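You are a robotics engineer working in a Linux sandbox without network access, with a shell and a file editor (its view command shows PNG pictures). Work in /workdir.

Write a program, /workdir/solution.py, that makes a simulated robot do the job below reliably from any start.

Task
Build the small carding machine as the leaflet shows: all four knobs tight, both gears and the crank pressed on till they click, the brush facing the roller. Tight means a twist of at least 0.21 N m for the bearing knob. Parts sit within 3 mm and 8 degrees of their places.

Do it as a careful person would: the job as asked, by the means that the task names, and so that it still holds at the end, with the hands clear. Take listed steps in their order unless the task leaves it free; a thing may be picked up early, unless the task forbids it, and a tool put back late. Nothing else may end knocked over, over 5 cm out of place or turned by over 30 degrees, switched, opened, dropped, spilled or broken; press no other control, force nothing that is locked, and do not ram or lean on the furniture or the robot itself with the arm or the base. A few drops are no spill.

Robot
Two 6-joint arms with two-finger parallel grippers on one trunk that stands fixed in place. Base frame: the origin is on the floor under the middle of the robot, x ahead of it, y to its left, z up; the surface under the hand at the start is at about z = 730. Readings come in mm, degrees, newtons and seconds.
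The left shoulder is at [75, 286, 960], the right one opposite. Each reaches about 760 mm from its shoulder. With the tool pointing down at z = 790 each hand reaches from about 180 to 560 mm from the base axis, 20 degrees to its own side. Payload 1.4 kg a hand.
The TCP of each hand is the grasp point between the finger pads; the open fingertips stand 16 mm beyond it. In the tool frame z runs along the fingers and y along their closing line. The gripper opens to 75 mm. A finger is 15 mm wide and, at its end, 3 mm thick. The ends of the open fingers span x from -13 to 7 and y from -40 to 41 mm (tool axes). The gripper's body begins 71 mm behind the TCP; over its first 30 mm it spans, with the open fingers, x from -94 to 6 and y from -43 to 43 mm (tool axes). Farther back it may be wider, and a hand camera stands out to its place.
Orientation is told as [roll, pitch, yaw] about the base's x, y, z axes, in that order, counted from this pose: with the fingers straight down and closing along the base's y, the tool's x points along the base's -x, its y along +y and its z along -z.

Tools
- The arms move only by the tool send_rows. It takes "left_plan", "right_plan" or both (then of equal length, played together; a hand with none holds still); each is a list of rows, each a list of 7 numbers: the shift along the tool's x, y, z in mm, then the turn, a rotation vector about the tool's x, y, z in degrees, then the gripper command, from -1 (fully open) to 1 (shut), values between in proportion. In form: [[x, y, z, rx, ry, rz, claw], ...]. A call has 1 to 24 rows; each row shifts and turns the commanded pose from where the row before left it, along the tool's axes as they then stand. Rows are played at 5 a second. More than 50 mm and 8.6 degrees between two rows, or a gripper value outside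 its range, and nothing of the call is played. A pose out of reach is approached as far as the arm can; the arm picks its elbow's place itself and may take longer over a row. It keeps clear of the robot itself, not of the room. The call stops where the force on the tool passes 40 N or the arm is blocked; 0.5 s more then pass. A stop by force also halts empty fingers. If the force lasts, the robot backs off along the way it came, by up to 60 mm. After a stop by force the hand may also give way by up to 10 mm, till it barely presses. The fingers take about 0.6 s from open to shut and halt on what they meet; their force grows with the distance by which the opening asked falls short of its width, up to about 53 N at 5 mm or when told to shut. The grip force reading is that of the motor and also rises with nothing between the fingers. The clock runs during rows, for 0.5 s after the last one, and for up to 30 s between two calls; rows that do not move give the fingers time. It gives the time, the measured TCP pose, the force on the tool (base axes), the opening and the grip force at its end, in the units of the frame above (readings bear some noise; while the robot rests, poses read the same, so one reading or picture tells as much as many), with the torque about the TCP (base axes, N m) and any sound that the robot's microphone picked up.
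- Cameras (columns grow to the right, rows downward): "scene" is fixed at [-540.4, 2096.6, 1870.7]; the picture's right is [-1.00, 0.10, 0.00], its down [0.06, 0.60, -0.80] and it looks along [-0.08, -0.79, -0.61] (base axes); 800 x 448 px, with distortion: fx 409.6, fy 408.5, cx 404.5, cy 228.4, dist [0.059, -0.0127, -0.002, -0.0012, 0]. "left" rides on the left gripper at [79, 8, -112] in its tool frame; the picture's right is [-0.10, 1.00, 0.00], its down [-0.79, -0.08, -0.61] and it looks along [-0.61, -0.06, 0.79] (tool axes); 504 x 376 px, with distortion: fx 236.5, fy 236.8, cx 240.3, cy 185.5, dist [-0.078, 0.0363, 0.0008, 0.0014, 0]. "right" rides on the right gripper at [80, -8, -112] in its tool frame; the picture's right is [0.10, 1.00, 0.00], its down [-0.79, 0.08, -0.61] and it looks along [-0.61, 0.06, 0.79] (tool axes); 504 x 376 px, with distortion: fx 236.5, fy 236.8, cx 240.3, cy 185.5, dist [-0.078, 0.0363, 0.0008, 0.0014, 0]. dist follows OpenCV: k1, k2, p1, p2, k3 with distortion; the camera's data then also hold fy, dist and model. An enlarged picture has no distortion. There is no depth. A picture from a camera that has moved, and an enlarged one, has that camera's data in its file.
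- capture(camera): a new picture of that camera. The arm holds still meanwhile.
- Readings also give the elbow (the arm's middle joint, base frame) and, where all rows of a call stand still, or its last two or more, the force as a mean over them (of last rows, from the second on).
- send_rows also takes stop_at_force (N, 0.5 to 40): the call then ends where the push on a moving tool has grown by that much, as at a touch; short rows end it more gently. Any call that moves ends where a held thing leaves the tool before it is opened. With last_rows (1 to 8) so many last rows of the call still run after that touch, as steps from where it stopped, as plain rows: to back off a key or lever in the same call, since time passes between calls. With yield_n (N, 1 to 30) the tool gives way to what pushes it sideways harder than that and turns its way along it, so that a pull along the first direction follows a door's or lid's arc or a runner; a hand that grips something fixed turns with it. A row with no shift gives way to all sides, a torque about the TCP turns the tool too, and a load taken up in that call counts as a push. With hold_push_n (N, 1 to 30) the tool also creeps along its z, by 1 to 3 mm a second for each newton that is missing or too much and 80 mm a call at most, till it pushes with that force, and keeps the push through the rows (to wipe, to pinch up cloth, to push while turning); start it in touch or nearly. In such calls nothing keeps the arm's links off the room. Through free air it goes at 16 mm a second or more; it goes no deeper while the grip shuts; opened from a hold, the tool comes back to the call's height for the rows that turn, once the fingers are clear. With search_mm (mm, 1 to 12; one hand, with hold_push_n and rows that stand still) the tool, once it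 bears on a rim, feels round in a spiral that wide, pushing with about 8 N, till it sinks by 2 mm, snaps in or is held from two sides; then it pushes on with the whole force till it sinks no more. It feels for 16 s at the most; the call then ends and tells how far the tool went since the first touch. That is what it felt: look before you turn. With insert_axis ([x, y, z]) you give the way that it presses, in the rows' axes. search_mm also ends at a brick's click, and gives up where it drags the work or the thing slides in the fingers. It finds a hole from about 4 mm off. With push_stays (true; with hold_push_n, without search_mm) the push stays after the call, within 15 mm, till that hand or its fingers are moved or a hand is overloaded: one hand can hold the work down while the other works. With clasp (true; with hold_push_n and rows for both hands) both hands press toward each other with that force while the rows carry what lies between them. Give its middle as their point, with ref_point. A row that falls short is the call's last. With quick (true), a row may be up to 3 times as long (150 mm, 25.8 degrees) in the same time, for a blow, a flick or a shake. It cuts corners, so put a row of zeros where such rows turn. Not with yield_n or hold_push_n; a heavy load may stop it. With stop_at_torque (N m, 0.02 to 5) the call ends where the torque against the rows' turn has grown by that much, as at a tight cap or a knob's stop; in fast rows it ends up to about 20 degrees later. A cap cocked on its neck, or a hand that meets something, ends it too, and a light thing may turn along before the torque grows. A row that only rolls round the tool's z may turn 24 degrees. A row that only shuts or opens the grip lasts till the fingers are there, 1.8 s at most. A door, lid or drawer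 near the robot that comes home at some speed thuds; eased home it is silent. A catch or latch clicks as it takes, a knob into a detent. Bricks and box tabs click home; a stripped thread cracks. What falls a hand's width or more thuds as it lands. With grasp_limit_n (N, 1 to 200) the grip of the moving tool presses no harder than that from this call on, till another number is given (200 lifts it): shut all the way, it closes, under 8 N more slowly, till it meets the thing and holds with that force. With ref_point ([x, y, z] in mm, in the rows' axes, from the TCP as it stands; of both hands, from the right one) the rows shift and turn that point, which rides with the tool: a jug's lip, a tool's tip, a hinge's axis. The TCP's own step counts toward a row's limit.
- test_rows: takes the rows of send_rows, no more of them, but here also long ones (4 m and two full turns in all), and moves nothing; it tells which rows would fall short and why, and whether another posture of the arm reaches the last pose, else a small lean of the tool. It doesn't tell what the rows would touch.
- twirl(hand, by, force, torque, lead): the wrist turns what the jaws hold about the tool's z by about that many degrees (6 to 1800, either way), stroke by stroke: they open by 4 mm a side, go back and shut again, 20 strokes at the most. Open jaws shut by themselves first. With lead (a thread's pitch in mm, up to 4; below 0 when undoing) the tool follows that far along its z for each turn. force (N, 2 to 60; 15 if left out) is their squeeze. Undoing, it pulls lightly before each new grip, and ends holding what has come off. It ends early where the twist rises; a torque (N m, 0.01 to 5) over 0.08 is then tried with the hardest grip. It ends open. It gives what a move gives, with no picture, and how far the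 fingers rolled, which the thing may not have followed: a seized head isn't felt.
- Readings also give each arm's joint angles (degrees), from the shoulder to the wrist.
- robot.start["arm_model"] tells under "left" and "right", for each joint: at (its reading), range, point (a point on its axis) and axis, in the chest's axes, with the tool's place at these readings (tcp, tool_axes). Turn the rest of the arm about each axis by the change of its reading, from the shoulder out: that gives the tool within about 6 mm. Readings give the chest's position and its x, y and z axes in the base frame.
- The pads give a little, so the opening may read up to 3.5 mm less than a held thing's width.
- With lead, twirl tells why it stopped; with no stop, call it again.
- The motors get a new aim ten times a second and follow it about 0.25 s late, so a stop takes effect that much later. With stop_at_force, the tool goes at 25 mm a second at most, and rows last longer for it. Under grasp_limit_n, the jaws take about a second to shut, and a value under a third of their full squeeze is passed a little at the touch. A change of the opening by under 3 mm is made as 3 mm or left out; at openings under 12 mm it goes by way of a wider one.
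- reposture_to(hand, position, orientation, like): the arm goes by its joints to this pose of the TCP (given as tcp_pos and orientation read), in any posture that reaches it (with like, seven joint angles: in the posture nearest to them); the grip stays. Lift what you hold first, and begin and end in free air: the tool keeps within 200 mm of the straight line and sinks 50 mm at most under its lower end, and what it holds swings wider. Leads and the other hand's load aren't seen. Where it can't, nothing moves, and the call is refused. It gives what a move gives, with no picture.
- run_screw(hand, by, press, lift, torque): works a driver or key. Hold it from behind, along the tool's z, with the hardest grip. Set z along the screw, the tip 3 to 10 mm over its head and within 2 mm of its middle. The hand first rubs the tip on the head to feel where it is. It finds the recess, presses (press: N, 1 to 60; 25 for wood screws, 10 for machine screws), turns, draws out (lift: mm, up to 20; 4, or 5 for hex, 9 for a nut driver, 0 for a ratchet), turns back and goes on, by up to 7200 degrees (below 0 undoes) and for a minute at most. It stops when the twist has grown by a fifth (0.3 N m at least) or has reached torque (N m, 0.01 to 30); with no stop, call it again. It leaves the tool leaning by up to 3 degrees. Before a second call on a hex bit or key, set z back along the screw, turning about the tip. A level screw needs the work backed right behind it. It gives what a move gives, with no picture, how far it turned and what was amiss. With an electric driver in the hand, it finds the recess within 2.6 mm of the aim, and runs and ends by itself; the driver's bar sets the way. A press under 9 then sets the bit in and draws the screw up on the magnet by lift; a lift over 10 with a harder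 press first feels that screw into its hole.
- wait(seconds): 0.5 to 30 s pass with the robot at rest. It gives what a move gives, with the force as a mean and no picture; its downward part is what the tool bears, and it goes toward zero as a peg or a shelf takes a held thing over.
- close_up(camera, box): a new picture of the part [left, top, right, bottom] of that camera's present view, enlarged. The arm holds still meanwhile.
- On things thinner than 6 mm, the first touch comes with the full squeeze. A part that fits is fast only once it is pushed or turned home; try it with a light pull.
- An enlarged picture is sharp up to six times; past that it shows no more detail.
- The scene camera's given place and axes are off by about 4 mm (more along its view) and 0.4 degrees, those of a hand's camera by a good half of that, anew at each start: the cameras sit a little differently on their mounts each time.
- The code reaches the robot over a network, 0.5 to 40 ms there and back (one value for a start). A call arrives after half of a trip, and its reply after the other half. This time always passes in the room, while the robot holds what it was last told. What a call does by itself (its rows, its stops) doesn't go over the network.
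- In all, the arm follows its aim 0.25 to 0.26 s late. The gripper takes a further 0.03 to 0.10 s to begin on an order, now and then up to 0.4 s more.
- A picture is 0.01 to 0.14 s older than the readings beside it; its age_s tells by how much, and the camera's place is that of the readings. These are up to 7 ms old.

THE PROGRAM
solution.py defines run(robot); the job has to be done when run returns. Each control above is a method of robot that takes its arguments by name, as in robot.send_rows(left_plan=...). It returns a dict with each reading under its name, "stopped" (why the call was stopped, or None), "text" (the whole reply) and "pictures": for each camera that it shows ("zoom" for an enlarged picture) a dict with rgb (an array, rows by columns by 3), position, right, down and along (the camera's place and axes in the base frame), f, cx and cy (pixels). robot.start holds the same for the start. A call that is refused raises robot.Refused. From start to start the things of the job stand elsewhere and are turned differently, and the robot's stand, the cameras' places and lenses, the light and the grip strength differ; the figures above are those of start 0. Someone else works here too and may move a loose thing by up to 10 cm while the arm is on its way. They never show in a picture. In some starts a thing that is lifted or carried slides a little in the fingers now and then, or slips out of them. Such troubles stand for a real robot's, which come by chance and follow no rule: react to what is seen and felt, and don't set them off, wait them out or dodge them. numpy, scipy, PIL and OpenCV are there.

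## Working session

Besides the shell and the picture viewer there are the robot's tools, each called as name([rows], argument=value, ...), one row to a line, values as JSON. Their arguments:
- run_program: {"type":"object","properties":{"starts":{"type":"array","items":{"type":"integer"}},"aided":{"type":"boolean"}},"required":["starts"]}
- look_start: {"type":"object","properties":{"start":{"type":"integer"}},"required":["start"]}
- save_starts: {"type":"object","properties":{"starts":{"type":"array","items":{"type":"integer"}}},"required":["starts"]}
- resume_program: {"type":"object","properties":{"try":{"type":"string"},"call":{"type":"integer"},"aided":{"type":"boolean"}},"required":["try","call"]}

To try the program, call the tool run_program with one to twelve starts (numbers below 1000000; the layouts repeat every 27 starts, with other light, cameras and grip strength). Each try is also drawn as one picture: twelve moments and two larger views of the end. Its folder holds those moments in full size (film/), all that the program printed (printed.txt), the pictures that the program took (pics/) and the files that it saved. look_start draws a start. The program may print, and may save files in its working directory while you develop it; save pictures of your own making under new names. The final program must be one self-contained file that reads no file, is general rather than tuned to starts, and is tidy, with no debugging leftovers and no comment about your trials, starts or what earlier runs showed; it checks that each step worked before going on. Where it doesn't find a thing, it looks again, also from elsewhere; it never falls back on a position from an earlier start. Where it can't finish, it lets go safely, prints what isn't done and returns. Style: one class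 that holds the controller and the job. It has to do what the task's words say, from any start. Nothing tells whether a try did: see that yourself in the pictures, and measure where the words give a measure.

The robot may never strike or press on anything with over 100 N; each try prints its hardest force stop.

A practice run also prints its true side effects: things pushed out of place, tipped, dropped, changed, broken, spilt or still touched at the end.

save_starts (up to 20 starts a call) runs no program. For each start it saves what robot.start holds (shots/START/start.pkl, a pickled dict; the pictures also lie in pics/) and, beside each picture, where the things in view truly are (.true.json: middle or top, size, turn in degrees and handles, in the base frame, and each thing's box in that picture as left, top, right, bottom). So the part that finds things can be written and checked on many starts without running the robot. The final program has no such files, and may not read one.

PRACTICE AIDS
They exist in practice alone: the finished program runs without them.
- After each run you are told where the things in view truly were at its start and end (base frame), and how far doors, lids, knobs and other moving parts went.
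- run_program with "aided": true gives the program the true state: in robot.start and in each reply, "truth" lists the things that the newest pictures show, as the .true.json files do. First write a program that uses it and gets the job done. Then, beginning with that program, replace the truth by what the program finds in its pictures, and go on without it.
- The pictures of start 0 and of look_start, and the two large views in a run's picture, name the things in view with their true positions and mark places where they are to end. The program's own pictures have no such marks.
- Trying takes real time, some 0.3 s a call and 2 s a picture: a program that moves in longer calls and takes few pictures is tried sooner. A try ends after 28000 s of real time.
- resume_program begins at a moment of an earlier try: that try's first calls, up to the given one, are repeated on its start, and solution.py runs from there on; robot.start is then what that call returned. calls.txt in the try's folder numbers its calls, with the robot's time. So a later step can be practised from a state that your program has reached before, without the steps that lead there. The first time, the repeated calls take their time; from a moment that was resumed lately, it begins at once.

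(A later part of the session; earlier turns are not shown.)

View /workdir/pics/sheet.png

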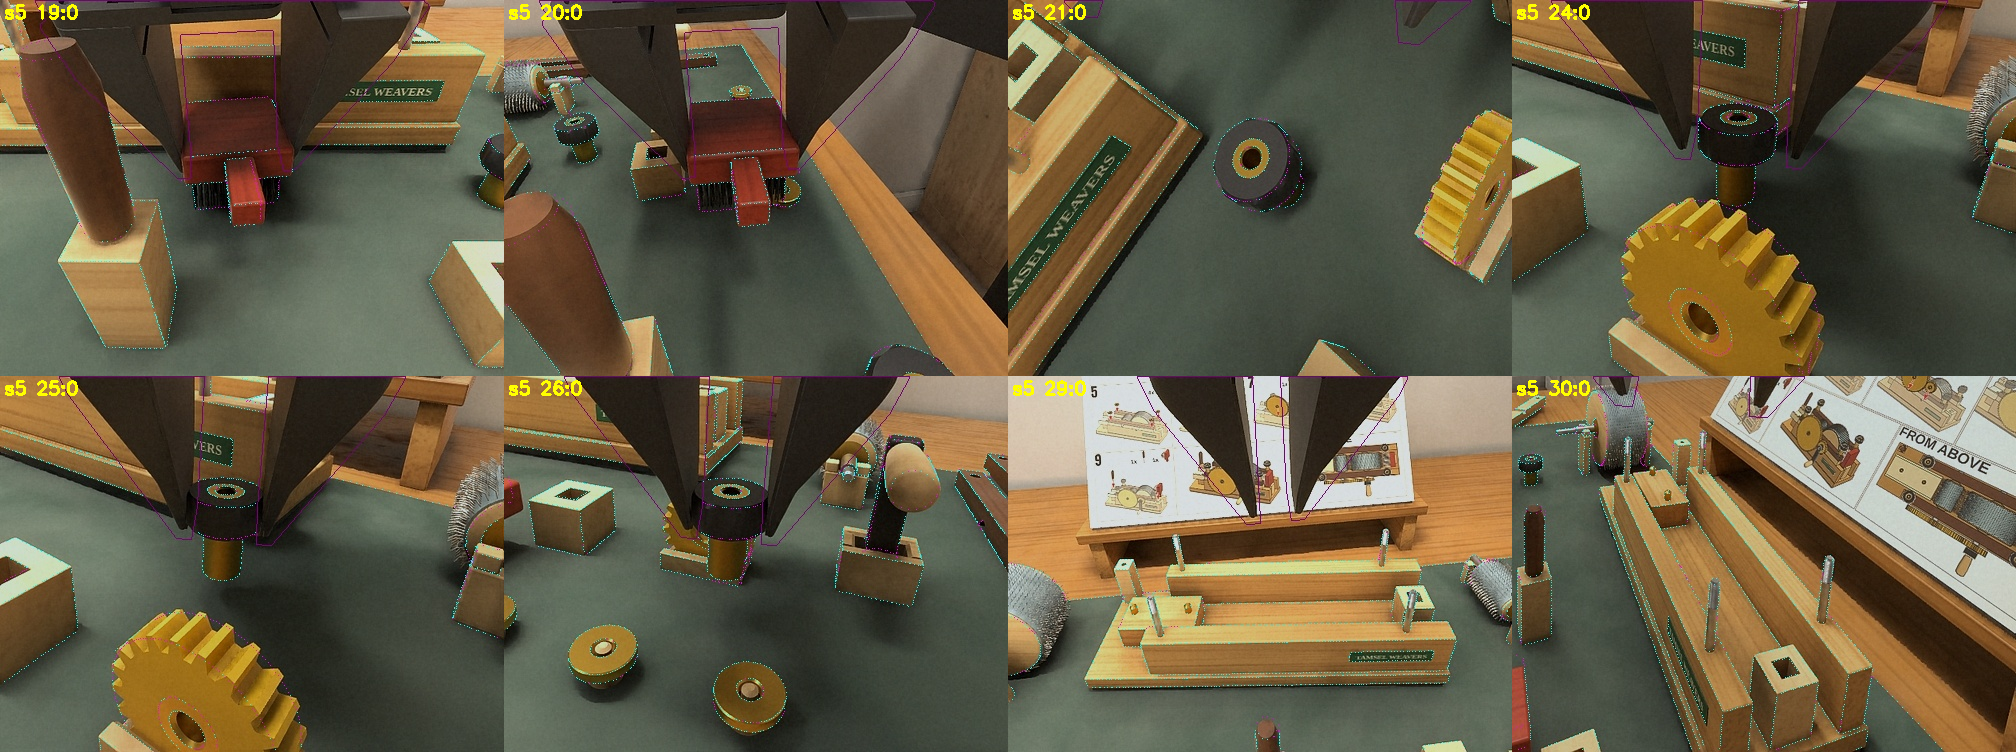

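```bash
cd /workdir; ls dev/src; wc -l dev/src/*; cat dev/src/h_planning.py
```

```text
a_geometry.py
b_shapes.py
c_kit.py
c_kit2.py
d_state.py
e_vision.py
f_finding.py
g_motion.py
h_planning.py
i_handling.py
i_screwing.py
i_tpress.py
i_udrag.py
j_job.py
   204 dev/src/a_geometry.py
   176 dev/src/b_shapes.py
   145 dev/src/c_kit.py
   107 dev/src/c_kit2.py
   178 dev/src/d_state.py
   299 dev/src/e_vision.py
   260 dev/src/f_finding.py
   363 dev/src/g_motion.py
   142 dev/src/h_planning.py
   299 dev/src/i_handling.py
    66 dev/src/i_screwing.py
    77 dev/src/i_tpress.py
    93 dev/src/i_udrag.py
   137 dev/src/j_job.py
  2546 total

    # ------------------------------------------------------------ choosing grips

    def hold_costs(self, hand, tools, widths, way, without):
        """What it costs to stand at each tool pose, to back off from it, and to draw the part out along way."""
        stages = np.stack([tools, tools @ pose(-BACK_OFF * Z), shifted(tools, way / 2), shifted(tools, way)])
        q, room = self.joints_for(hand, stages)
        room, costs = room.min(0), np.full(len(tools), np.inf)
        body = carry(tools, [[-44, 0, -110]])[:, 0]
        left = np.flatnonzero((room > 7) & (body[:, 2] > self.where(self.bench)[2, 3] + 25))
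        gap = np.full(len(tools), np.inf)
        for stage in q:
            if len(left):
                found = self.clearance(hand, stage[left], widths[left] + SPARE, without, beyond=9)
                gap[left] = np.minimum(gap[left], found)
                left = left[found > 0.5]
        if len(left):
            sight = carry(tools[left], np.linspace(self.arms[hand].mount[:3, 3], 10 * Z, 12)[:-2])
            hidden = self.gaps(sight, 0.0, without) < 2
            hidden |= distance(TRUNK, sight.reshape(-1, 3)).reshape(len(left), -1).min(1) < 15
            costs[left] = strain(room[left]) + 4 * np.exp(-gap[left] / 2.5) + 1.5 * (1 + tools[left, 2, 2]) + 6 * hidden
            costs[left] += self.dislike(tools[left])
        return costs

    def dislike(self, tools):
        """A cost of tool poses that changes with each attempt, so that a choice that failed is not made again."""
        return length(self.whim) + unit(tools[..., :3, 2] + 0.7 * tools[..., :3, 0]) @ self.whim

    def way_out(self, thing):
        """The shift that frees a part from its seat or from what stands round it."""
        T, frame = self.where(thing), self.where(self.frame)
        for place in (place for place in self.seats if place.kind == thing.kind):
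            short, aside = self.offset(thing, place)
            if short.min() < place.entry and aside.max() < 4:
                return frame[:3, :3] @ place.way * (place.entry - short.min() + place.hover)
        rises = np.arange(15, 80, 10)
        free = self.gaps(carry(shifted(T, np.outer(rises, Z)), thing.model.cloud), 0.0, [thing]) > 8
        return rises[free.argmax()] * Z

    def target(self, place, short=0.0):
        """Where a part belongs when it is short of its seat; gears and crank go by their roller as it lies."""
        goal = shifted(place.home, short * place.way)
        if place.axle is None:
            return self.where(self.frame) @ goal
        roller = self.seats[place.axle]
        return self.where(roller.part) @ inverse(roller.home) @ goal

    def offset(self, thing, place):
        """How far the spots of a part are short of its seat, and how far to the side of it."""
        on_frame = place.home @ inverse(self.target(place)) @ self.where(thing) @ GRIPS[thing.kind].turns
        miss = carry(on_frame, place.spots) - carry(place.home, place.spots)
        miss = miss[length(miss).max(1).argmin()]
        short = miss @ place.way
        return short, length(miss - np.outer(short, place.way))

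    def seat_costs(self, hand, thing, place, tools, widths):
        """What it costs to bring a part to its seat with each of the grips."""
        way = self.where(self.frame)[:3, :3] @ place.way * (place.entry - place.rest + place.hover)
        return self.hold_costs(hand, self.target(place, place.rest) @ tools, widths, way, [thing])

    def end_costs(self, thing, place):
        """For each hand and grip, the cost at the seat of the best grip of that family."""
        grips, costs = GRIPS[thing.kind], {}
        for hand in SIDE:
            each = self.seat_costs(hand, thing, place, grips.tool, grips.width)
            costs[hand] = np.tile(each.reshape(len(grips.turns), -1).min(0), len(grips.turns))
        return costs

    def lean_costs(self, hand, thing, tools, widths, leans, without=()):
        """Costs (lean, grip) of taking a part up from where it lies."""
        tools, way = self.where(thing) @ tools, self.way_out(thing)
        return np.array([self.hold_costs(hand, askew(tools, lean), widths + abs(lean) / 3, way, [thing, *without]) + abs(lean) / 2
                         for lean in leans])

    def start_costs(self, thing, without=()):
        """For each hand and grip, the cost of taking a part up; askew, if there is no good square grip."""
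        grips = GRIPS[thing.kind]
        for leans in (LEANS[:1], LEANS):
            costs = {hand: self.lean_costs(hand, thing, grips.tool, grips.width, leans, without).min(0) for hand in SIDE}
            if min((grips.cost + cost).min() for cost in costs.values()) < 10:
                break
        return costs

    def meeting_poses(self, thing, count):
        """Poses in the free air between the arms at which a part might change hands."""
        places = self.random.uniform([260, -110, 890], [420, 110, 1000], (count, 3))
        return pose(places, Rotation.random(count, self.random).as_matrix()) @ pose(-thing.model.centre)

    def meeting_costs(self, hand, poses, tools):
        """Costs (pose, grip) of holding a part in the air with each of the grips."""
        held = poses[:, None] @ tools
        q, room = self.joints_for(hand, held @ pose(-BACK_OFF * Z))
        room = np.minimum(room, self.joints_for(hand, held)[1])
        crossing, folding = SIDE[hand] * held[..., 1, 2], np.maximum(q[..., 2] - 145, 0) / 3
        fit = (room > 15) & (held[..., 2, 2] < 0.35) & (crossing < 0.3)
        return np.where(fit, strain(np.maximum(room, 15)) + crossing + folding + 1, np.inf)

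    @staticmethod
    def hands_apart(tools, widths, other_tools, other_widths):
        """The room between two hands on one part, for each pair of grips."""
        radii = HAND_SPHERES[:, 3] + 0.06 * (14 - HAND_SPHERES[:, 2])
        others = carry(other_tools, hand_centres(other_widths + SPARE)).reshape(-1, 3)
        return np.array([((cdist(own, others) - radii[:, None]).min(0).reshape(len(other_tools), -1) - radii).min(1)
                         for own in carry(tools, hand_centres(widths + SPARE))])

    def plan(self, thing, starts, ends):
        """The cheapest run of holds (hand, tool pose on the part, width) that brings a part to its seat, if any."""
        grips, nodes = GRIPS[thing.kind], {}
        for hand in SIDE:
            noise = self.random.uniform(0, 3, len(grips.cost))
            ranks = [np.argsort(grips.cost + cost + noise)[:count]
                     for cost, count in ((starts[hand], 45), (ends[hand], 60), (noise, 45))]
            chosen = np.unique(np.concatenate(ranks + [[(grips.cost + starts[hand] + ends[hand]).argmin()]]))
            nodes[hand] = SimpleNamespace(tool=grips.tool[chosen], width=grips.width[chosen], cost=grips.cost[chosen],
                                          start=starts[hand][chosen], end=ends[hand][chosen])
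        if isinstance(thing.parent, str):
            own, width = nodes[thing.parent], self.arms[thing.parent].width
            own.tool[0], own.width[0], own.cost[0], own.start[0] = inverse(thing.local), width, 0, 0
            own.end[0] = ends['held']
        runs = {hand: [(cost, [(hand, k)]) for k, cost in enumerate(n.cost + n.start)] for hand, n in nodes.items()}
        best, links = (TOO_COSTLY, []), None
        for handovers in range(3):
            done = [(cost + end, run) for hand in SIDE for (cost, run), end in zip(runs[hand], nodes[hand].end)]
            best = min([best] + done, key=lambda item: item[0])
            if best[0] < (handovers + 1) * (HANDOVER + 4) or handovers == 2:
                break
            links = links or self.links(thing, nodes)
            totals = {hand: np.array([cost for cost, _ in runs[OTHER[hand]]])[:, None] + links[hand] for hand in SIDE}
            runs = {hand: [(totals[hand][i, k] + nodes[hand].cost[k], runs[OTHER[hand]][i][1] + [(hand, k)])
                           for k, i in enumerate(totals[hand].argmin(0))] for hand in SIDE}
        return [SimpleNamespace(hand=hand, tool=nodes[hand].tool[k], width=nodes[hand].width[k], cost=best[0])
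                for hand, k in best[1]]

    def links(self, thing, nodes):
        """For each taking hand, the cost (giver's grip, taker's grip) of a handover."""
        left, right, poses = nodes['left'], nodes['right'], self.meeting_poses(thing, 1500)
        effort = np.full((len(left.tool), len(right.tool)), np.inf)
        for a, b in zip(self.meeting_costs('left', poses, left.tool), self.meeting_costs('right', poses, right.tool)):
            effort = np.minimum(effort, a[:, None] + b)
        apart = self.hands_apart(left.tool, left.width, right.tool, right.width)
        cost = np.where(apart > 2, HANDOVER + effort + 5 * np.exp(-np.abs(apart) / 4), np.inf)
        return {'right': cost, 'left': cost.T}
```

```bash
cd /workdir; cat dev/src/i_handling.py
```

```text
    # ------------------------------------------------------------ handling a part

    def views_of(self, thing, hands, spots=()):
        """From each camera, a view of a thing with its surroundings and enlarged ones of the spots it can see."""
        T, views = self.where(thing), []
        for hand in hands:
            views.append(self.snap(hand, carry(T, thing.model.centre + (thing.model.extent + 25) * CUBE)))
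            for spot in spots:
                pixel = self.project(views[-1], carry(inverse(self.camera(hand)), [spot]))
                if length(thing.model.extent) > 40 and self.in_view(views[-1], pixel)[0]:
                    views.insert(0, self.snap(hand, spot + 20 * CUBE))
        return views

    def holds(self, hand, width):
        return max(width - 7.5, 0.35 * width) < self.opening(hand) < width + 3

    def watch(self, thing, hands, spots=()):
        """Measure anew how a held part sits in the fingers, and how it stands to what is round it."""
        if not self.holds(thing.parent, self.arms[thing.parent].width):
            raise Trouble(f'the {thing.kind} has left the fingers')
        if not self.confirm(thing, self.views_of(thing, hands, spots), SLIP, 10 * Z):
            raise Trouble(f'the {thing.kind} is not seen in the fingers')

    def grasp(self, thing, hold):
        """Take a part from the other hand, or take it up from where it lies."""
        hand, giver = hold.hand, thing.parent if isinstance(thing.parent, str) else None
        arm, spot, planned = self.arms[hand], [10 * Z], self.where(thing)
        lean = 0 if giver else LEANS[self.lean_costs(hand, thing, hold.tool[None], np.array([hold.width]), LEANS).argmin()]
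        tool, wide = askew(hold.tool, lean), hold.width + SPARE + abs(lean) / 3
        self.ready(hand, wide)
        self.travel(hand, self.joints_for(hand, planned @ tool @ pose(-BACK_OFF * Z))[0])
        for back in (BACK_OFF, 0):
            self.settle(hand, self.where(thing) @ tool @ pose(-back * Z), spot, 1 + back / 10)
            if giver:
                self.watch(thing, SIDE)
            elif back:
                seen = self.confirm(thing, self.views_of(thing, [hand]), [2, 2, 0.5, 1, 1, 1])
                if not seen or length(difference(planned, self.where(thing))) > 12:
                    thing.checked, thing.left_at = False, None
                    raise Trouble(f'the {thing.kind} is not where it was')
            else:
                self.loosen(thing, [0.5] * 6)
                self.absorb(self.views_of(thing, [hand]))
        self.settle(hand, self.where(thing) @ tool, spot, 1.0)
        self.fingers(hand, 0)
        if not (self.holds(hand, hold.width) or self.holds(hand, hold.width + abs(lean) / 3)):
            self.fingers(hand, wide)
            self.back_off(hand)
            thing.checked = False
            raise Trouble(f'the grip on the {thing.kind} missed')
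        way, held = self.way_out(thing), inverse(self.where(hand)) @ self.where(thing) @ hold.tool
        squared = pose(held[:3, 3] * [1, 0, 1], turning(np.degrees(np.cross(held[:3, 1], Y))) @ held[:3, :3])
        self.believe(thing, hand, squared @ inverse(hold.tool), [0.1] * 6)
        self.loosen(thing, [0.5, 0.4, 0.5 + abs(lean) / 5, 0.8, 1, 0.8], 10 * Z)
        arm.load, arm.width, thing.left_at = thing, hold.width, None
        if giver:
            self.arms[giver].load = None
            self.fingers(giver, self.arms[giver].width + SPARE)
            self.back_off(giver)
        else:
            self.glide(hand, shifted(self.where(hand), way + abs(lean) / 2 * Z), 5)
        self.watch(thing, SIDE if giver else [hand])

    def back_off(self, hand):
        self.glide(hand, self.where(hand) @ pose(-BACK_OFF * Z))

    def release(self, thing, parent):
        """Open the fingers and draw the hand back; the part then rides on parent."""
        hand = thing.parent
        self.believe(thing, parent, inverse(self.where(parent)) @ self.where(thing), [1, 1, 2, 2, 2, 1])
        self.arms[hand].load, thing.left_at = None, (parent, thing.local)
        self.fingers(hand, self.arms[hand].width + SPARE)
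        self.back_off(hand)

    def free_spots(self, model, sides, keep_off):
        """Poses at which a part can lie flat with room round it, also off the (model, pose) pairs in keep_off."""
        bench, set_down, count = self.where(self.bench), self.heights(), 6000
        R = spin(2, self.random.uniform(0, 360, count)) @ sides[self.random.integers(len(sides), size=count)]
        places = carry(bench, self.random.uniform([-160, -540, 0], [160, 640, 0], (count, 3)))
        poses = set_down(model, pose(places, R) @ pose(-model.centre), np.zeros(count, int))
        x, y, _ = np.abs(np.moveaxis(carry(inverse(bench) @ poses, model.cloud[::3]), -1, 0))
        poses = poses[(x < 162).all(1) & ((y < 437).all(1) | (y > 440).all(1))]
        for shift in [0 * X, *spin(2, np.arange(0, 360, 45)) @ (20 * X)]:
            poses = poses[set_down(model, shifted(poses, shift), np.ones(len(poses), int))[:, 2, 3] < poses[:, 2, 3] + 1]
        return poses[self.room_off(model, poses, keep_off) > 26]

    @staticmethod
    def room_off(model, poses, keep_off):
        """How far a part at each of some poses stays from all the (model, pose) pairs in keep_off."""
        gaps = np.full(len(poses), np.inf)
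        for other, T in keep_off:
            points = carry(inverse(T) @ poses, model.cloud[::3])
            gaps = np.minimum(gaps, distance(other, points.reshape(-1, 3)).reshape(points.shape[:2]).min(1))
        return gaps

    def vacate(self, keep_off):
        """Lay aside the loose parts that are in the way of the (model, pose) pairs in keep_off."""
        for thing in self.loose_parts():
            if self.room_off(thing.model, self.where(thing)[None], keep_off)[0] < 14 and not self.relocate(thing, keep_off):
                self.uncover(thing, keep_off)
                self.relocate(thing, keep_off)

    def loose_parts(self):
        return [t for t in self.things if t.kind in LOOSE and t.parent is self.bench and not t.lost]

    def put_down(self, thing, sides=None, keep_off=()):
        """Lay a held part on a free spot in easy reach, on one of the given sides or else little turned."""
        hand = thing.parent
        if sides is None:
            sides = Rotation.create_group('O').as_matrix()
            sides = sides[np.argsort(-(sides[:, 2] @ self.where(thing)[2, :3]))[:8]]
        poses = self.free_spots(thing.model, sides, keep_off)
        tools = poses @ inverse(thing.local)
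        costs = self.hold_costs(hand, tools, np.full(len(tools), self.arms[hand].width), 40 * Z, [thing])
        costs += 3 * (1 - poses[:, 2, 2]) + np.abs(poses[:, 0, 3] - 420) / 40
        costs += length(difference(tools, self.where(hand)[None])) / 150
        costs += 4 * (self.room_off(thing.model, poses, [(FORECOURT, self.where(self.frame))]) < 14)
        if not np.isfinite(costs).any():
            raise Trouble(f'there is no free spot for the {thing.kind}')
        goal = poses[costs.argmin()]
        self.travel(hand, self.joints_for(hand, shifted(goal, 25 * Z) @ inverse(thing.local))[0])
        self.watch(thing, [hand])
        with contextlib.suppress(Trouble):
            self.settle(hand, shifted(goal, 14 * Z) @ inverse(thing.local), carry(thing.local, [thing.model.centre]), 2.5)
        self.glide(hand, shifted(goal, -2 * Z) @ inverse(thing.local), 3)
        self.release(thing, self.bench)
        thing.checked = False

    def relocate(self, thing, keep_off=()):
        """Take a part up with the easiest grip, if there is any, and lay it down elsewhere on the same side."""
        self.make_sure(thing)
        grips, starts, side = GRIPS[thing.kind], self.start_costs(thing), self.where(thing)[None, :3, :3]
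        hand = min(SIDE, key=lambda hand: (grips.cost + starts[hand]).min())
        best = (grips.cost + starts[hand]).argmin()
        if np.isinf(starts[hand][best]):
            return False
        self.grasp(thing, SimpleNamespace(hand=hand, tool=grips.tool[best], width=grips.width[best]))
        self.put_down(thing, side, keep_off)
        return True

    def uncover(self, thing, keep_off=()):
        """Make room for the fingers round a part by laying aside the loose parts that keep them from it."""
        T = self.where(thing)
        near = sorted((t for t in self.loose_parts() if t is not thing), key=lambda t: self.gap_between(t, thing))
        for count in range(1, min(len(near), 3) + 1):
            if any(np.isfinite(costs).any() for costs in self.start_costs(thing, near[:count]).values()):
                moved = [self.relocate(t, [(ELBOW_ROOM, pose(T[:3, 3])), (thing.model, T), *keep_off]) for t in near[:count]]
                if any(moved):
                    return
        thing.checked = False
        raise Trouble(f'the {thing.kind} is out of reach')

    def gap_between(self, thing, other):
        return self.room_off(thing.model, self.where(thing)[None], [(other.model, self.where(other))])[0]

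    def hand_over(self, thing, hold):
        """Pass a part to the other hand in the given grip, if there is a place where the hands can meet for that."""
        giver, taker, options = thing.parent, hold.hand, []
        poses, own = self.meeting_poses(thing, 12000), inverse(thing.local)
        cost = (self.meeting_costs(giver, poses, own[None]) + self.meeting_costs(taker, poses, hold.tool[None]))[:, 0]
        for k in np.argsort(cost)[:min(np.isfinite(cost).sum(), 60)]:
            q = self.joints_for(giver, poses[k] @ own)[0]
            taking = self.joints_for(taker, poses[k] @ hold.tool @ pose(np.outer([0, -BACK_OFF], Z)))[0]
            centres, radii = self.arm_shape(giver, q)
            room = min(self.clearance(giver, q[None], with_load=True)[0], self.clearance(taker, taking).min(),
                       self.arms_gap(*self.arm_shape(taker, taking), centres[radii > 20], radii[radii > 20]).min() + 10)
            if room > 25:
                centres, radii = self.read_shape(giver, q)
                seeming = self.arms_gap(*self.read_shape(taker, taking), centres[radii > 9], radii[radii > 9]).min()
                options.append((cost[k] + max(12 - seeming, 0) / 2, q))
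                if seeming > 12:
                    break
        if options:
            self.rest(taker)
            self.travel(giver, min(options, key=lambda option: option[0])[1])
            self.grasp(thing, hold)

    def fetch(self, thing, place):
        """Get a part into a hand, in a grip with which it can be put on its seat."""
        grips, ends = GRIPS[thing.kind], self.end_costs(thing, place)
        if all(np.isinf(costs).all() for costs in ends.values()):
            raise Trouble(f'the place of the {place.name} is out of reach')
        if isinstance(thing.parent, str):
            self.watch(thing, [thing.parent])
        for _ in range(8):
            hand = thing.parent
            if not isinstance(hand, str):
                self.make_sure(thing)
                holds = self.plan(thing, self.start_costs(thing), ends)
                if holds:
                    self.grasp(thing, holds[0])
                elif not self.relocate(thing):
                    self.uncover(thing)
                continue
            turned = grips.turns @ inverse(thing.local)
            costs = self.seat_costs(hand, thing, place, turned, np.full(len(turned), self.arms[hand].width))
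            ends['held'] = costs.min()
            holds = self.plan(thing, {side: np.full(len(grips.cost), np.inf) for side in SIDE}, ends)
            if len(holds) == 1:
                thing.local = inverse(turned[costs.argmin()])
                return
            if holds:
                self.hand_over(thing, holds[1])
            else:
                self.put_down(thing)
        raise Trouble(f'there is no good grip on the {thing.kind}')

    def post_watcher(self, thing, spots, way):
        """Bring the free hand's camera to where it sees the spots from another side. Gives the cameras to use."""
        hand = thing.parent
        points = (spots[:, None] + 9 * CUBE).reshape(-1, 3)
        sight = unit(points.mean(0) - self.camera(hand)[:3, 3])
        for q in self.viewpoints(OTHER[hand], points, (230, 300, 380, 470), [self.frame], [sight, -Z], way)[:4]:
            with contextlib.suppress(Trouble):
                self.go_to(OTHER[hand], q)
                return list(SIDE)
        return [hand]

    def engage(self, thing, place):
        """Line a held part up with its seat and feel it in by a few millimetres. Gives the cameras that see it."""
        hand, way = thing.parent, self.where(self.frame)[:3, :3] @ place.way
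        bite = min(place.entry - place.rest + 2, 9)

        def tool(short):
            return self.target(place, short) @ inverse(thing.local)

        def spots():
            return carry(self.target(place, place.entry), place.spots)

        self.travel(hand, self.joints_for(hand, tool(place.entry + place.hover))[0])
        hands = self.post_watcher(thing, spots(), way)
        self.watch(thing, hands)
        if self.frame.support < 0.42 and not self.frame.checked:
            raise Trouble('the frame is not where it was')
        for _ in range(5):
            if place.hover > HOVER:
                self.settle(hand, tool(place.entry + place.hover - 4), carry(thing.local, place.spots), 1.8, way)
                self.watch(thing, hands)
                self.settle(hand, tool(place.entry + place.hover - 8), carry(thing.local, place.spots), 1.2, way)
            self.settle(hand, tool(place.entry + 8), carry(thing.local, place.spots), 1.8, way)
            self.watch(thing, hands, spots())
            self.settle(hand, tool(place.entry + 1), carry(thing.local, place.spots), 0.8, way, (4.5, 2))
            bottom = tool(place.entry - bite)
            self.glide(hand, bottom, 2.5)
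            for radius in (1.5, 3):
                if (self.where(hand) - bottom)[:3, 3] @ way > bite - 4.5:
                    self.stir(hand, tool(place.entry - 2), way, radius, spots().mean(0), FEEL)
                    self.glide(hand, bottom, 2.5)
            self.watch(thing, hands)
            short, aside = self.offset(thing, place)
            if short.max() < place.entry - 2.5 and aside.max() < 2.5:
                return hands
            self.glide(hand, tool(place.entry + place.hover))
        raise Trouble(f'the {thing.kind} does not go in')

    def stir(self, hand, goal, way, radius, point, force):
        """Circle about a pose in a spiral that opens and closes again, bearing lightly against way at a point."""
        across, rows = unit(np.cross(way, [0.1, 1, 0.1])), np.arange(20)[:, None]
        angle, size = rows * 2 * np.pi / 6.5, radius * np.interp(rows, (0, 7, 15, 19), (0.4, 1, 1, 0))
        self.trace(hand, shifted(goal, size * (np.cos(angle) * across + np.sin(angle) * np.cross(way, across))),
                   np.interp(rows, (0, 2, 17, 19), (0.3, 1, 1, 0)) * self.effort(hand, -force * way, point))

    def set_on(self, thing, place):
        """Put a held part on its seat and let go."""
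        hand = thing.parent
        hands = self.engage(thing, place)
        way = self.where(self.frame)[:3, :3] @ place.way
        bottom = self.target(place, place.rest - 2) @ inverse(thing.local)
        self.glide(hand, bottom, 4)
        if (self.where(hand) - bottom)[:3, 3] @ way > 5 or place.axle is not None:
            self.stir(hand, bottom, way, 1.2, carry(self.where(thing), place.spots).mean(0), 2 * FEEL)
        self.release(thing, self.frame)
        self.loosen(self.frame, BUDGE / 2)
        self.frame.checked = False
        return hands

    def review(self, thing, place, hands):
        """See whether a part that was let go stayed where the fingers left it or settled on its seat."""
        views = self.views_of(thing, hands)
        thing.lost = True
        self.absorb(views)
        short = 0 if place.axle is None else self.offset(thing, place)[0][0]
        trials = [self.try_pose(thing, T, views, [1, 1, 1.5, 2, 2, 1]) for T in (self.where(thing), self.target(place, short))]
        best = max(trials, key=lambda trial: trial.evidence)
        self.restore(best.state)
        if best.support < LIKELY:
            thing.checked = False
            raise Trouble(f'the {place.name} is not seen in its place')
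        if thing.kind == 'block' and self.notch_evidence(thing, best.pose, views) < 4:
            thing.checked, thing.left_at = False, None
            raise Trouble(f'the notches of the {place.name} are not seen')

    def is_on(self, thing, place):
        """Whether a part sits on its seat, or far enough on it to be screwed or pressed home."""
        short, aside = self.offset(thing, place)
        allowed = place.entry - 3 if place.rest else 1.8
        return not isinstance(thing.parent, str) and np.abs(short).max() < allowed and aside.max() < 2.5
```

```bash
cd /workdir; cat dev/src/g_motion.py
```

```text
    # ------------------------------------------------------------ keeping clear

    def arm_shape(self, hand, q, opening=None):
        """Centres (..., n, 3) and radii of spheres that fill a hand and its arm."""
        local = hand_centres(self.opening(hand) if opening is None else opening)
        links, radii = arm_spheres(hand, q)
        centres = np.concatenate([carry(self.tool_at(hand, q), local), carry(self.base_error(hand), links)], -2)
        return centres, np.r_[HAND_SPHERES[:, 3], radii]

    def gaps(self, centres, radii, without=(), beyond=30.0):
        """The least distance from each set of spheres (m, n, 3) to the things on the bench."""
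        points, radii = centres.reshape(-1, 3), np.broadcast_to(radii, centres.shape[:-1]).ravel()
        gap = np.full(len(points), beyond)
        for thing in self.things:
            if thing.lost or any(thing is t for t in without):
                continue
            model = thing.model
            local = carry(inverse(self.where(thing)), points)
            near = (np.abs(local - model.centre) - model.extent).max(1) < radii + beyond
            for size in (radii <= 13, radii > 13):
                chosen = np.flatnonzero(near & size)
                if len(chosen):
                    found = distance(model, local[chosen], beyond + radii[chosen].max()) - radii[chosen]
                    gap[chosen] = np.minimum(gap[chosen], found)
        return gap.reshape(centres.shape[:-1]).min(-1)

    @staticmethod
    def arms_gap(centres, radii, other_centres, other_radii):
        """The least distance from each set of spheres (m, n, 3) to one other set."""
        gap = (cdist(centres.reshape(-1, 3), other_centres) - other_radii).min(1, initial=np.inf)
        return (gap.reshape(centres.shape[:-1]) - radii).min(-1)

    def read_shape(self, hand, q, opening=None, effort=0.0):
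        """Like arm_shape, but where the robot takes the arm to be, which is what it guards itself by."""
        q = self.as_read(hand, q) + effort
        links, radii = arm_spheres(hand, q)
        centres = carry(forward(hand, q)[0], hand_centres(self.opening(hand) if opening is None else opening))
        return np.concatenate([centres, links], -2), np.r_[HAND_SPHERES[:, 3], radii]

    def own_gap(self, hand, q, opening):
        """The room between a hand and the robot itself, both as it truly stands and as the robot reads it."""
        both = np.array([q, self.as_read(hand, q)])
        links, radii = arm_spheres(hand, both)
        bulk = HAND_SPHERES[:, 3] > 9
        centres = np.concatenate([carry(forward(hand, both)[0], hand_centres(opening)[..., bulk, :]), links[..., :1, :]], -2)
        sizes = np.r_[HAND_SPHERES[bulk, 3], radii[0]]
        trunk = distance(TRUNK, centres.reshape(-1, 3)).reshape(centres.shape[:-1]) - sizes
        upper_arm = length(centres[0, :, -21:-1, None] - links[0, :, None, -3:]) - sizes[-21:-1, None] - radii[-3:]
        return np.minimum(trunk.min((0, 2)), upper_arm.min((1, 2)))

    def clearance(self, hand, q, opening=None, without=(), with_load=False, mind_other=False, beyond=30.0):
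        """The room left round an arm at each of the joint angles q (m, 6)."""
        load, opening = self.arms[hand].load, self.opening(hand) if opening is None else opening
        centres, radii = self.arm_shape(hand, q, opening)
        gap = self.own_gap(hand, q, opening)
        if load and with_load:
            cloud = carry(self.tool_at(hand, q) @ load.local, load.model.cloud)
            gap = np.minimum(gap, distance(TRUNK, cloud.reshape(-1, 3)).reshape(len(q), -1).min(1))
            centres, radii = np.concatenate([centres, cloud], 1), np.pad(radii, (0, cloud.shape[1]))
        skipped = [*without, load] + ([] if mind_other else [self.arms[OTHER[hand]].load])
        gap = np.minimum(gap, self.gaps(centres, radii, skipped, beyond))
        if mind_other:
            other = self.arm_shape(OTHER[hand], self.joints(OTHER[hand]))
            near = (length(other[0][:, None] - centres.reshape(-1, 3)[::7]).min(1) < 170) & (other[1] > 4)
            gap = np.minimum(gap, self.arms_gap(centres, radii, other[0][near], other[1][near]) - 10)
        return gap

    def lead_out(self, hand, q):
        """The nearest joint angles, a straight move up or back from q, that leave arm and load good room."""
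        T, steps = self.tool_at(hand, q), np.arange(0, 130, 8.0)
        ways = unit(np.array([Z, -T[:3, 2], Z - T[:3, 2], -X, Z - X, Z + Y, Z - Y]))
        lines, room = self.joints_for(hand, shifted(T, steps[:, None] * ways[:, None]))
        gap = self.clearance(hand, lines.reshape(-1, 6), with_load=True, mind_other=True, beyond=25).reshape(room.shape)
        narrowest = np.minimum.accumulate(np.where((room > 2) | (steps == 0), gap, -np.inf), 1)
        merit = np.where(narrowest > min(gap[0, 0] - 0.7, 9), np.minimum(gap, 24) - 0.04 * steps, -np.inf)
        return lines.reshape(-1, 6)[merit.argmax()]

    def route(self, hand, start, goal, margin):
        """Joint angles to pass on the way to goal, such that arm and load keep a margin; None if there are none."""
        ends = forward(hand, [start, goal])[0]
        end_gaps = self.clearance(hand, np.array([start, goal]), with_load=True, mind_other=True)
        stops = [start, goal, self.rest_joints(hand)]
        for T, rise, back in itertools.product(ends, (35, 80, 140, 210), (0, 0.6, 1.5)):
            inward = unit((SHOULDER * [1, SIDE[hand], 1] - T[:3, 3]) * [1, 1, 0])
            q, room = backward(hand, shifted(T, rise * (Z + back * inward)))
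            stops += [q] if room > 2 else []
        for T, back in itertools.product(ends, (40, 90)):
            q, room = backward(hand, T @ pose(-back * Z))
            stops += [q] if room > 2 else []
        for share in self.random.uniform(size=20):
            q = start + share * (goal - start) + self.random.normal(size=6) * 18 - [0, 20, 0, 0, 0, 0]
            stops += [q] if backward(hand, forward(hand, q)[0])[1] > 10 and q[2] > 25 else []
        stops = np.array(stops)
        roomy = self.clearance(hand, stops, with_load=True, mind_other=True) > margin
        vias = [k for k in range(2, len(stops)) if roomy[k]]
        cost = length((stops[:, None] - stops) * [1.5, 1.5, 1.2, 0.8, 0.8, 0.5]) + 8
        ways = [(0, *via, 1) for count in (0, 1, 2) for via in itertools.permutations(vias, count)]
        ways += [(0, a, 2, b, 1) for a, b in itertools.permutations(vias[1:], 2) if roomy[2]]
        ways.sort(key=lambda way: cost[way[:-1], way[1:]].sum())
        free = {}

        def passable(a, b):
            if (a, b) not in free:
                q = np.linspace(stops[a], stops[b], int(cost[a, b] / 2.5) + 2)
                tools = forward(hand, q)[0]
                need = np.full(len(q), margin)
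                for end, gap in zip(ends, end_gaps):
                    need = np.minimum(need, gap - 1 + 0.15 * length(tools[:, :3, 3] - end[:3, 3]))
                free[a, b] = (self.clearance(hand, q, with_load=True, mind_other=True, beyond=margin + 1) > need).all()
            return free[a, b]

        for way in ways:
            legs = list(zip(way, way[1:]))
            if len(free) < 150 and all(free.get(leg, True) for leg in legs) and all(passable(*leg) for leg in legs):
                return stops[list(way)]
        return None

    @staticmethod
    def rest_joints(hand):
        return backward(hand, pose([270, SIDE[hand] * 320, 1010], spin(1, -15) @ DOWN))[0]

    # ------------------------------------------------------------ moving

    def as_read(self, hand, q):
        """The joint readings at which the arm truly stands at q."""
        return q - self.joint_error(hand, q - self.joint_error(hand, q))

    def effort(self, hand, force, point, q=None):
        """By how much the soft joints must be aimed beyond where they stand to exert a force at a point."""
        _, points, axes = forward(hand, self.joints(hand) if q is None else q)
        return (np.cross(point[..., None, :] - points, force) * axes).sum(-1) / 1000 * (1 / STIFFNESS + USUAL_FLEX)

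    def burden(self, hand, q):
        """The effort that bears the weight of the hand's load."""
        load = self.arms[hand].load
        return self.effort(hand, WEIGHTS[load.kind] * Z, (self.tool_at(hand, q) @ load.local)[..., :3, 3], q) if load else 0.0

    def aim_for(self, hand, q):
        """The joint angles to command for the arm to truly stand at q."""
        return self.as_read(hand, q) + self.burden(hand, q) + self.arms[hand].sag

    def aimed(self, hand, sag=None):
        """The true pose that the tool would have if nothing held it back."""
        q = backward(hand, self.arms[hand].aim)[0] - (self.arms[hand].sag if sag is None else sag)
        q = q + self.joint_error(hand, q)
        return self.tool_at(hand, q - self.burden(hand, q))

    @staticmethod
    def in_rows(poses, pace):
        """The poses after the first, with more put in where a step is too long for one row."""
        rows = []
        for start, change in zip(poses, difference(np.array(poses[:-1]), np.array(poses[1:]))):
            count = int(max(length(change[:3]) / 48, length(change[3:]) / 8.3) / pace) + 1
            rows.append(nudged(start, np.outer(np.arange(1, count + 1) / count, change)))
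        return np.concatenate(rows)

    def play(self, hand, aims, opening=None, again=True, **options):
        """Set the fingers, then command a run of poses. Gives False where a twist or the arm's reach ended it."""
        arm, asked = self.arms[hand], aims
        if opening is not None:
            arm.claw, aims = float(np.clip(1 - 2 * opening / FULL_OPENING, -1, 1)), [arm.aim, *aims]
        aims = self.in_rows([arm.aim, *aims], 3 if options.get('quick') else 1)
        for first in range(0, len(aims), 24):
            chunk = aims[first:first + 24]
            before = np.concatenate([[arm.aim], chunk[:-1]])
            steps = inverse(before) @ chunk
            rows = np.c_[steps[:, :3, 3], Rotation.from_matrix(steps[:, :3, :3]).as_rotvec(degrees=True),
                         np.full(len(steps), arm.claw)]
            try:
                self.take_reading(self.robot.send_rows(**{hand + '_plan': rows.round(4).tolist()}, **options))
            except self.robot.Refused as refusal:
                raise Trouble(f'a move of the {hand} arm was refused: {refusal}') from refusal
            arm.aim, stopped = chunk[-1], self.reading['stopped']
            if stopped:
                arm.aim = self.read_pose(hand)
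                if again and not first and re.search('row 1 .*blocked', stopped):
                    return self.play(hand, asked, opening, False, **options)
                if 'torque grew' not in stopped:
                    raise Trouble(stopped.split(';')[0])
                return False
            short = re.search(r'out of reach.*?row (\d+).*?short by ([\d.]+) mm and ([\d.]+) deg', self.reading['text'])
            if short:
                row = int(short[1]) - 1
                back = difference(chunk[row], before[row])
                sizes = length(back.reshape(2, 3))
                share = sizes @ [float(short[2]), float(short[3])] / max(sizes @ sizes, 1e-9)
                arm.aim = nudged(chunk[row], min(share, 1) * back)
                return False
        return True

    def follow(self, hand, stops, pace):
        """Go through true joint angles in straight joint moves, easing in and out."""
        self.arms[hand].sag = np.zeros(6)
        stops = [backward(hand, self.arms[hand].aim)[0]] + [self.aim_for(hand, q) for q in stops]
        q = np.concatenate([np.linspace(a, b, 40, endpoint=False) for a, b in zip(stops, stops[1:])] + [stops[-1:]])
        tools = forward(hand, q)[0]
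        steps = difference(tools[:-1], tools[1:])
        effort = np.maximum.reduce([length(steps[:, :3]) / 36, length(steps[:, 3:]) / 7.5,
                                    np.abs(np.diff(q, axis=0)).max(1) / 8]) / pace
        done = np.r_[0, np.cumsum(effort + 1e-9)]
        speeds = np.ones(int(done[-1]) + 3)
        speeds[[0, -2, -1]] = 0.5, 0.5, 0.2
        marks = np.cumsum(speeds) / speeds.sum() * done[-1]
        return self.play(hand, forward(hand, np.array([np.interp(marks, done, joint) for joint in q.T]).T)[0])

    def travel(self, hand, goal):
        """Like go_to, but the other arm makes room if it has to."""
        alone, together = (self.clearance(hand, goal[None], with_load=True, mind_other=minded)[0] for minded in (False, True))
        if together < min(alone, 25) and not self.arms[OTHER[hand]].load:
            self.rest(OTHER[hand])
        try:
            self.go_to(hand, goal)
        except Trouble:
            if self.reading['stopped'] or self.arms[OTHER[hand]].load:
                raise
            self.rest(OTHER[hand])
            self.go_to(hand, goal)

    def go_to(self, hand, goal):
        """Go to true joint angles by a clear way, with a straight run where start or end is tight."""
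        start = self.joints(hand)
        ends = self.lead_out(hand, start), self.lead_out(hand, goal)
        for margin, pace in ((22, 1), (11, 0.4)):
            stops = self.route(hand, *ends, margin)
            if stops is not None:
                break
        else:
            raise Trouble(f'there is no clear way for the {hand} arm')
        arrived = np.abs(stops[0] - start).max() < 0.3 or self.glide(hand, self.tool_at(hand, stops[0]), 14)
        arrived = arrived and self.follow(hand, stops[1:], pace)
        arrived = arrived and (np.abs(stops[-1] - goal).max() < 0.3 or self.glide(hand, self.tool_at(hand, goal), 10))
        if not arrived:
            raise Trouble(f'the {hand} arm was stopped on its way')

    def rest(self, hand):
        if np.abs(self.joints(hand) - self.rest_joints(hand)).max() > 4:
            self.go_to(hand, self.rest_joints(hand))
            if not self.arms[hand].load and length(difference(self.arms[hand].aim, self.read_pose(hand))) > 14:
                self.arms[hand].aim = self.read_pose(hand)

    def trace(self, hand, tools, efforts=0.0, **options):
        """Lead the tool through true poses that lie close together; efforts are added to the joints' aims."""
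        q = self.aim_for(hand, self.joints_for(hand, tools)[0]) + efforts
        return self.play(hand, forward(hand, q)[0], **options)

    def glide(self, hand, goal, step=8.0, **options):
        """Move the tool along a straight line."""
        start = self.aimed(hand)
        change = difference(start, goal)
        count = int(max(length(change[:3]), 2 * length(change[3:])) / step) + 1
        return self.trace(hand, nudged(start, np.outer(np.arange(1, count + 1) / count, change)), **options)

    def ease(self, hand, goal):
        """Take the aim straight through the joints to a pose near the tool, which lets any push fade."""
        start = backward(hand, self.arms[hand].aim)[0]
        end = self.aim_for(hand, self.joints_for(hand, goal)[0])
        count = int(np.abs(end - start).max() / 2) + 2
        self.play(hand, forward(hand, np.linspace(start, end, count + 1)[1:])[0])

    def settle(self, hand, goal, spots, tolerance, way=Z, lead=()):
        """Correct the aim till spots that ride on the tool stand within tolerance; along way counts less.

        With lead, the tool first creeps in from those distances along way, so that no joint has to turn back.
        """
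        arm, sag = self.arms[hand], self.arms[hand].sag
        for short in [*lead] + [0] * (7 - len(lead) // 2):
            aim = shifted(goal, short * way)
            if length(difference(self.aimed(hand), aim)) > 0.2 and not self.glide(hand, aim):
                raise Trouble(f'the {hand} hand was stopped')
            here = self.where(hand)
            miss = carry(here, spots) - carry(aim, spots)
            excused = (0.75 if lead else 0.6) * np.outer(miss @ way, way)
            if not short and length(miss - excused).max() < tolerance:
                return
            if length((self.aimed(hand, 0) - here)[:3, 3]) > 19 and length(miss).max() > 4:
                arm.sag = sag
                self.ease(hand, here)
                raise Trouble(f'the {hand} hand is held back')
            wanted, reached = self.joints_for(hand, np.array([shifted(aim, excused.mean(0) * bool(lead)), here]))[0]
            arm.sag = np.clip(arm.sag + 0.75 * (wanted - reached), -4, 4)

    def fingers(self, hand, opening):
        self.play(hand, [], opening)

    def ready(self, hand, opening):
        """Set the empty fingers for their next task, once they are clear of what they last stood round."""
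        start = self.joints(hand)
        clear = self.lead_out(hand, start)
        if np.abs(clear - start).max() > 0.3:
            self.glide(hand, self.tool_at(hand, clear), 14)
        before = self.opening(hand)
        self.fingers(hand, opening)
        if self.opening(hand) > opening + 5:
            self.fingers(hand, before)
            raise Trouble(f'something is between the fingers of the {hand} hand')

    def snap(self, hand, points=None, least=90):
        """A view from a hand's camera, enlarged to just hold the given points."""
        lens = self.arms[hand].lens
        size = np.array(lens['rgb'].shape[1::-1])
        low, high = np.zeros(2), size
        if points is not None:
            seen = carry(inverse(self.camera(hand)), points)
            pixels = lens['f'] * seen[:, :2] / np.maximum(seen[:, 2:], 20) + [lens['cx'], lens['cy']]
            pixels = np.clip(pixels, 0, size)
            half = size / 2 * np.clip(((np.ptp(pixels, axis=0) + 24) / size).max(), least / size[0], 1)
            middle = np.clip((pixels.min(0) + pixels.max(0)) / 2, half, size - half)
            low, high = middle - half, middle + half
        picture = self.robot.close_up(camera=hand, box=[int(round(v)) for v in (*low, *high)])['pictures']['zoom']
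        if self.bench.lost:
            self.balance(hand, picture)
        return self.prepare_view(hand, picture)

    def viewpoints(self, hand, points, ranges, through=(), unlike=(), faces=Z):
        """Joint angles from which the hand's camera sees the points, the best first.

        The things in through hide nothing. Lines of sight like those in unlike are avoided, and so are
        those that graze a plane with the normal faces.
        """
        arm, target = self.arms[hand], points.mean(0)
        away, bearing, slant, roll = grid(ranges, np.arange(0, 360, 20), (12, 27, 42, 57, 72), (-60, -30, 0, 30, 60))
        R = spin(2, bearing) @ spin(1, -slant) @ DOWN @ spin(2, roll) @ spin(1, 17)
        sight = R @ spin(1, -17) @ Z
        q, room = self.joints_for(hand, pose(target - away[:, None] * sight - R @ arm.mount[:3, 3], R))
        cameras = self.tool_at(hand, q) @ arm.mount
        seen = carry(inverse(cameras), points)
        across, down = seen[..., 0] / seen[..., 2], seen[..., 1] / seen[..., 2]
        framed = (np.abs(across) < 1) & (down > -0.77) & (down < -0.12)
        cost = away / 250 + slant / 90 + length(q - self.joints(hand)) / 120
        cost += 5 * np.exp(-(sight @ faces / 0.35) ** 2)
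        for earlier in unlike:
            cost += 2 * np.exp(-(length(sight - earlier) / 0.5) ** 2)
        chosen = np.flatnonzero((room > 20) & (cameras[:, 0, 3] > 150))
        chosen = chosen[np.argsort((cost - 4 * framed.mean(1))[chosen])[:150]]
        if len(chosen):
            chosen = chosen[self.clearance(hand, q[chosen], with_load=True, mind_other=True) > 25][:50]
        centres, radii = self.arm_shape(OTHER[hand], self.joints(OTHER[hand]))
        for k in chosen:
            origin = cameras[k, :3, 3]
            rays = points - origin
            along = np.clip((centres - origin) @ rays.T / (rays ** 2).sum(1), 0, 1)
            free = (length(origin + along[..., None] * rays - centres[:, None]) > radii[:, None]).all(0)
            free &= self.first_hits(origin, rays, without=through)[0] > 1 - 3 / length(rays)
            cost[k] -= 5 * (framed[k] & free).mean()
        return q[chosen[np.argsort(cost[chosen])]]

    def look_at(self, hand, points, ranges, through=(), unlike=()):
        """Bring a hand's camera to a good place and take in a view of the points."""
        places = self.viewpoints(hand, points, ranges, through, unlike)
        if len(places) < 20 and not self.arms[OTHER[hand]].load:
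            self.rest(OTHER[hand])
            places = self.viewpoints(hand, points, ranges, through, unlike)
        for q in places[:6]:
            try:
                self.travel(hand, q)
            except Trouble:
                continue
            view = self.snap(hand, points)
            self.absorb([view])
            view.sight = unit(points.mean(0) - self.camera(hand)[:3, 3])
            return self.keep(view)
        raise Trouble(f'the {hand} camera has no place to look from')
```

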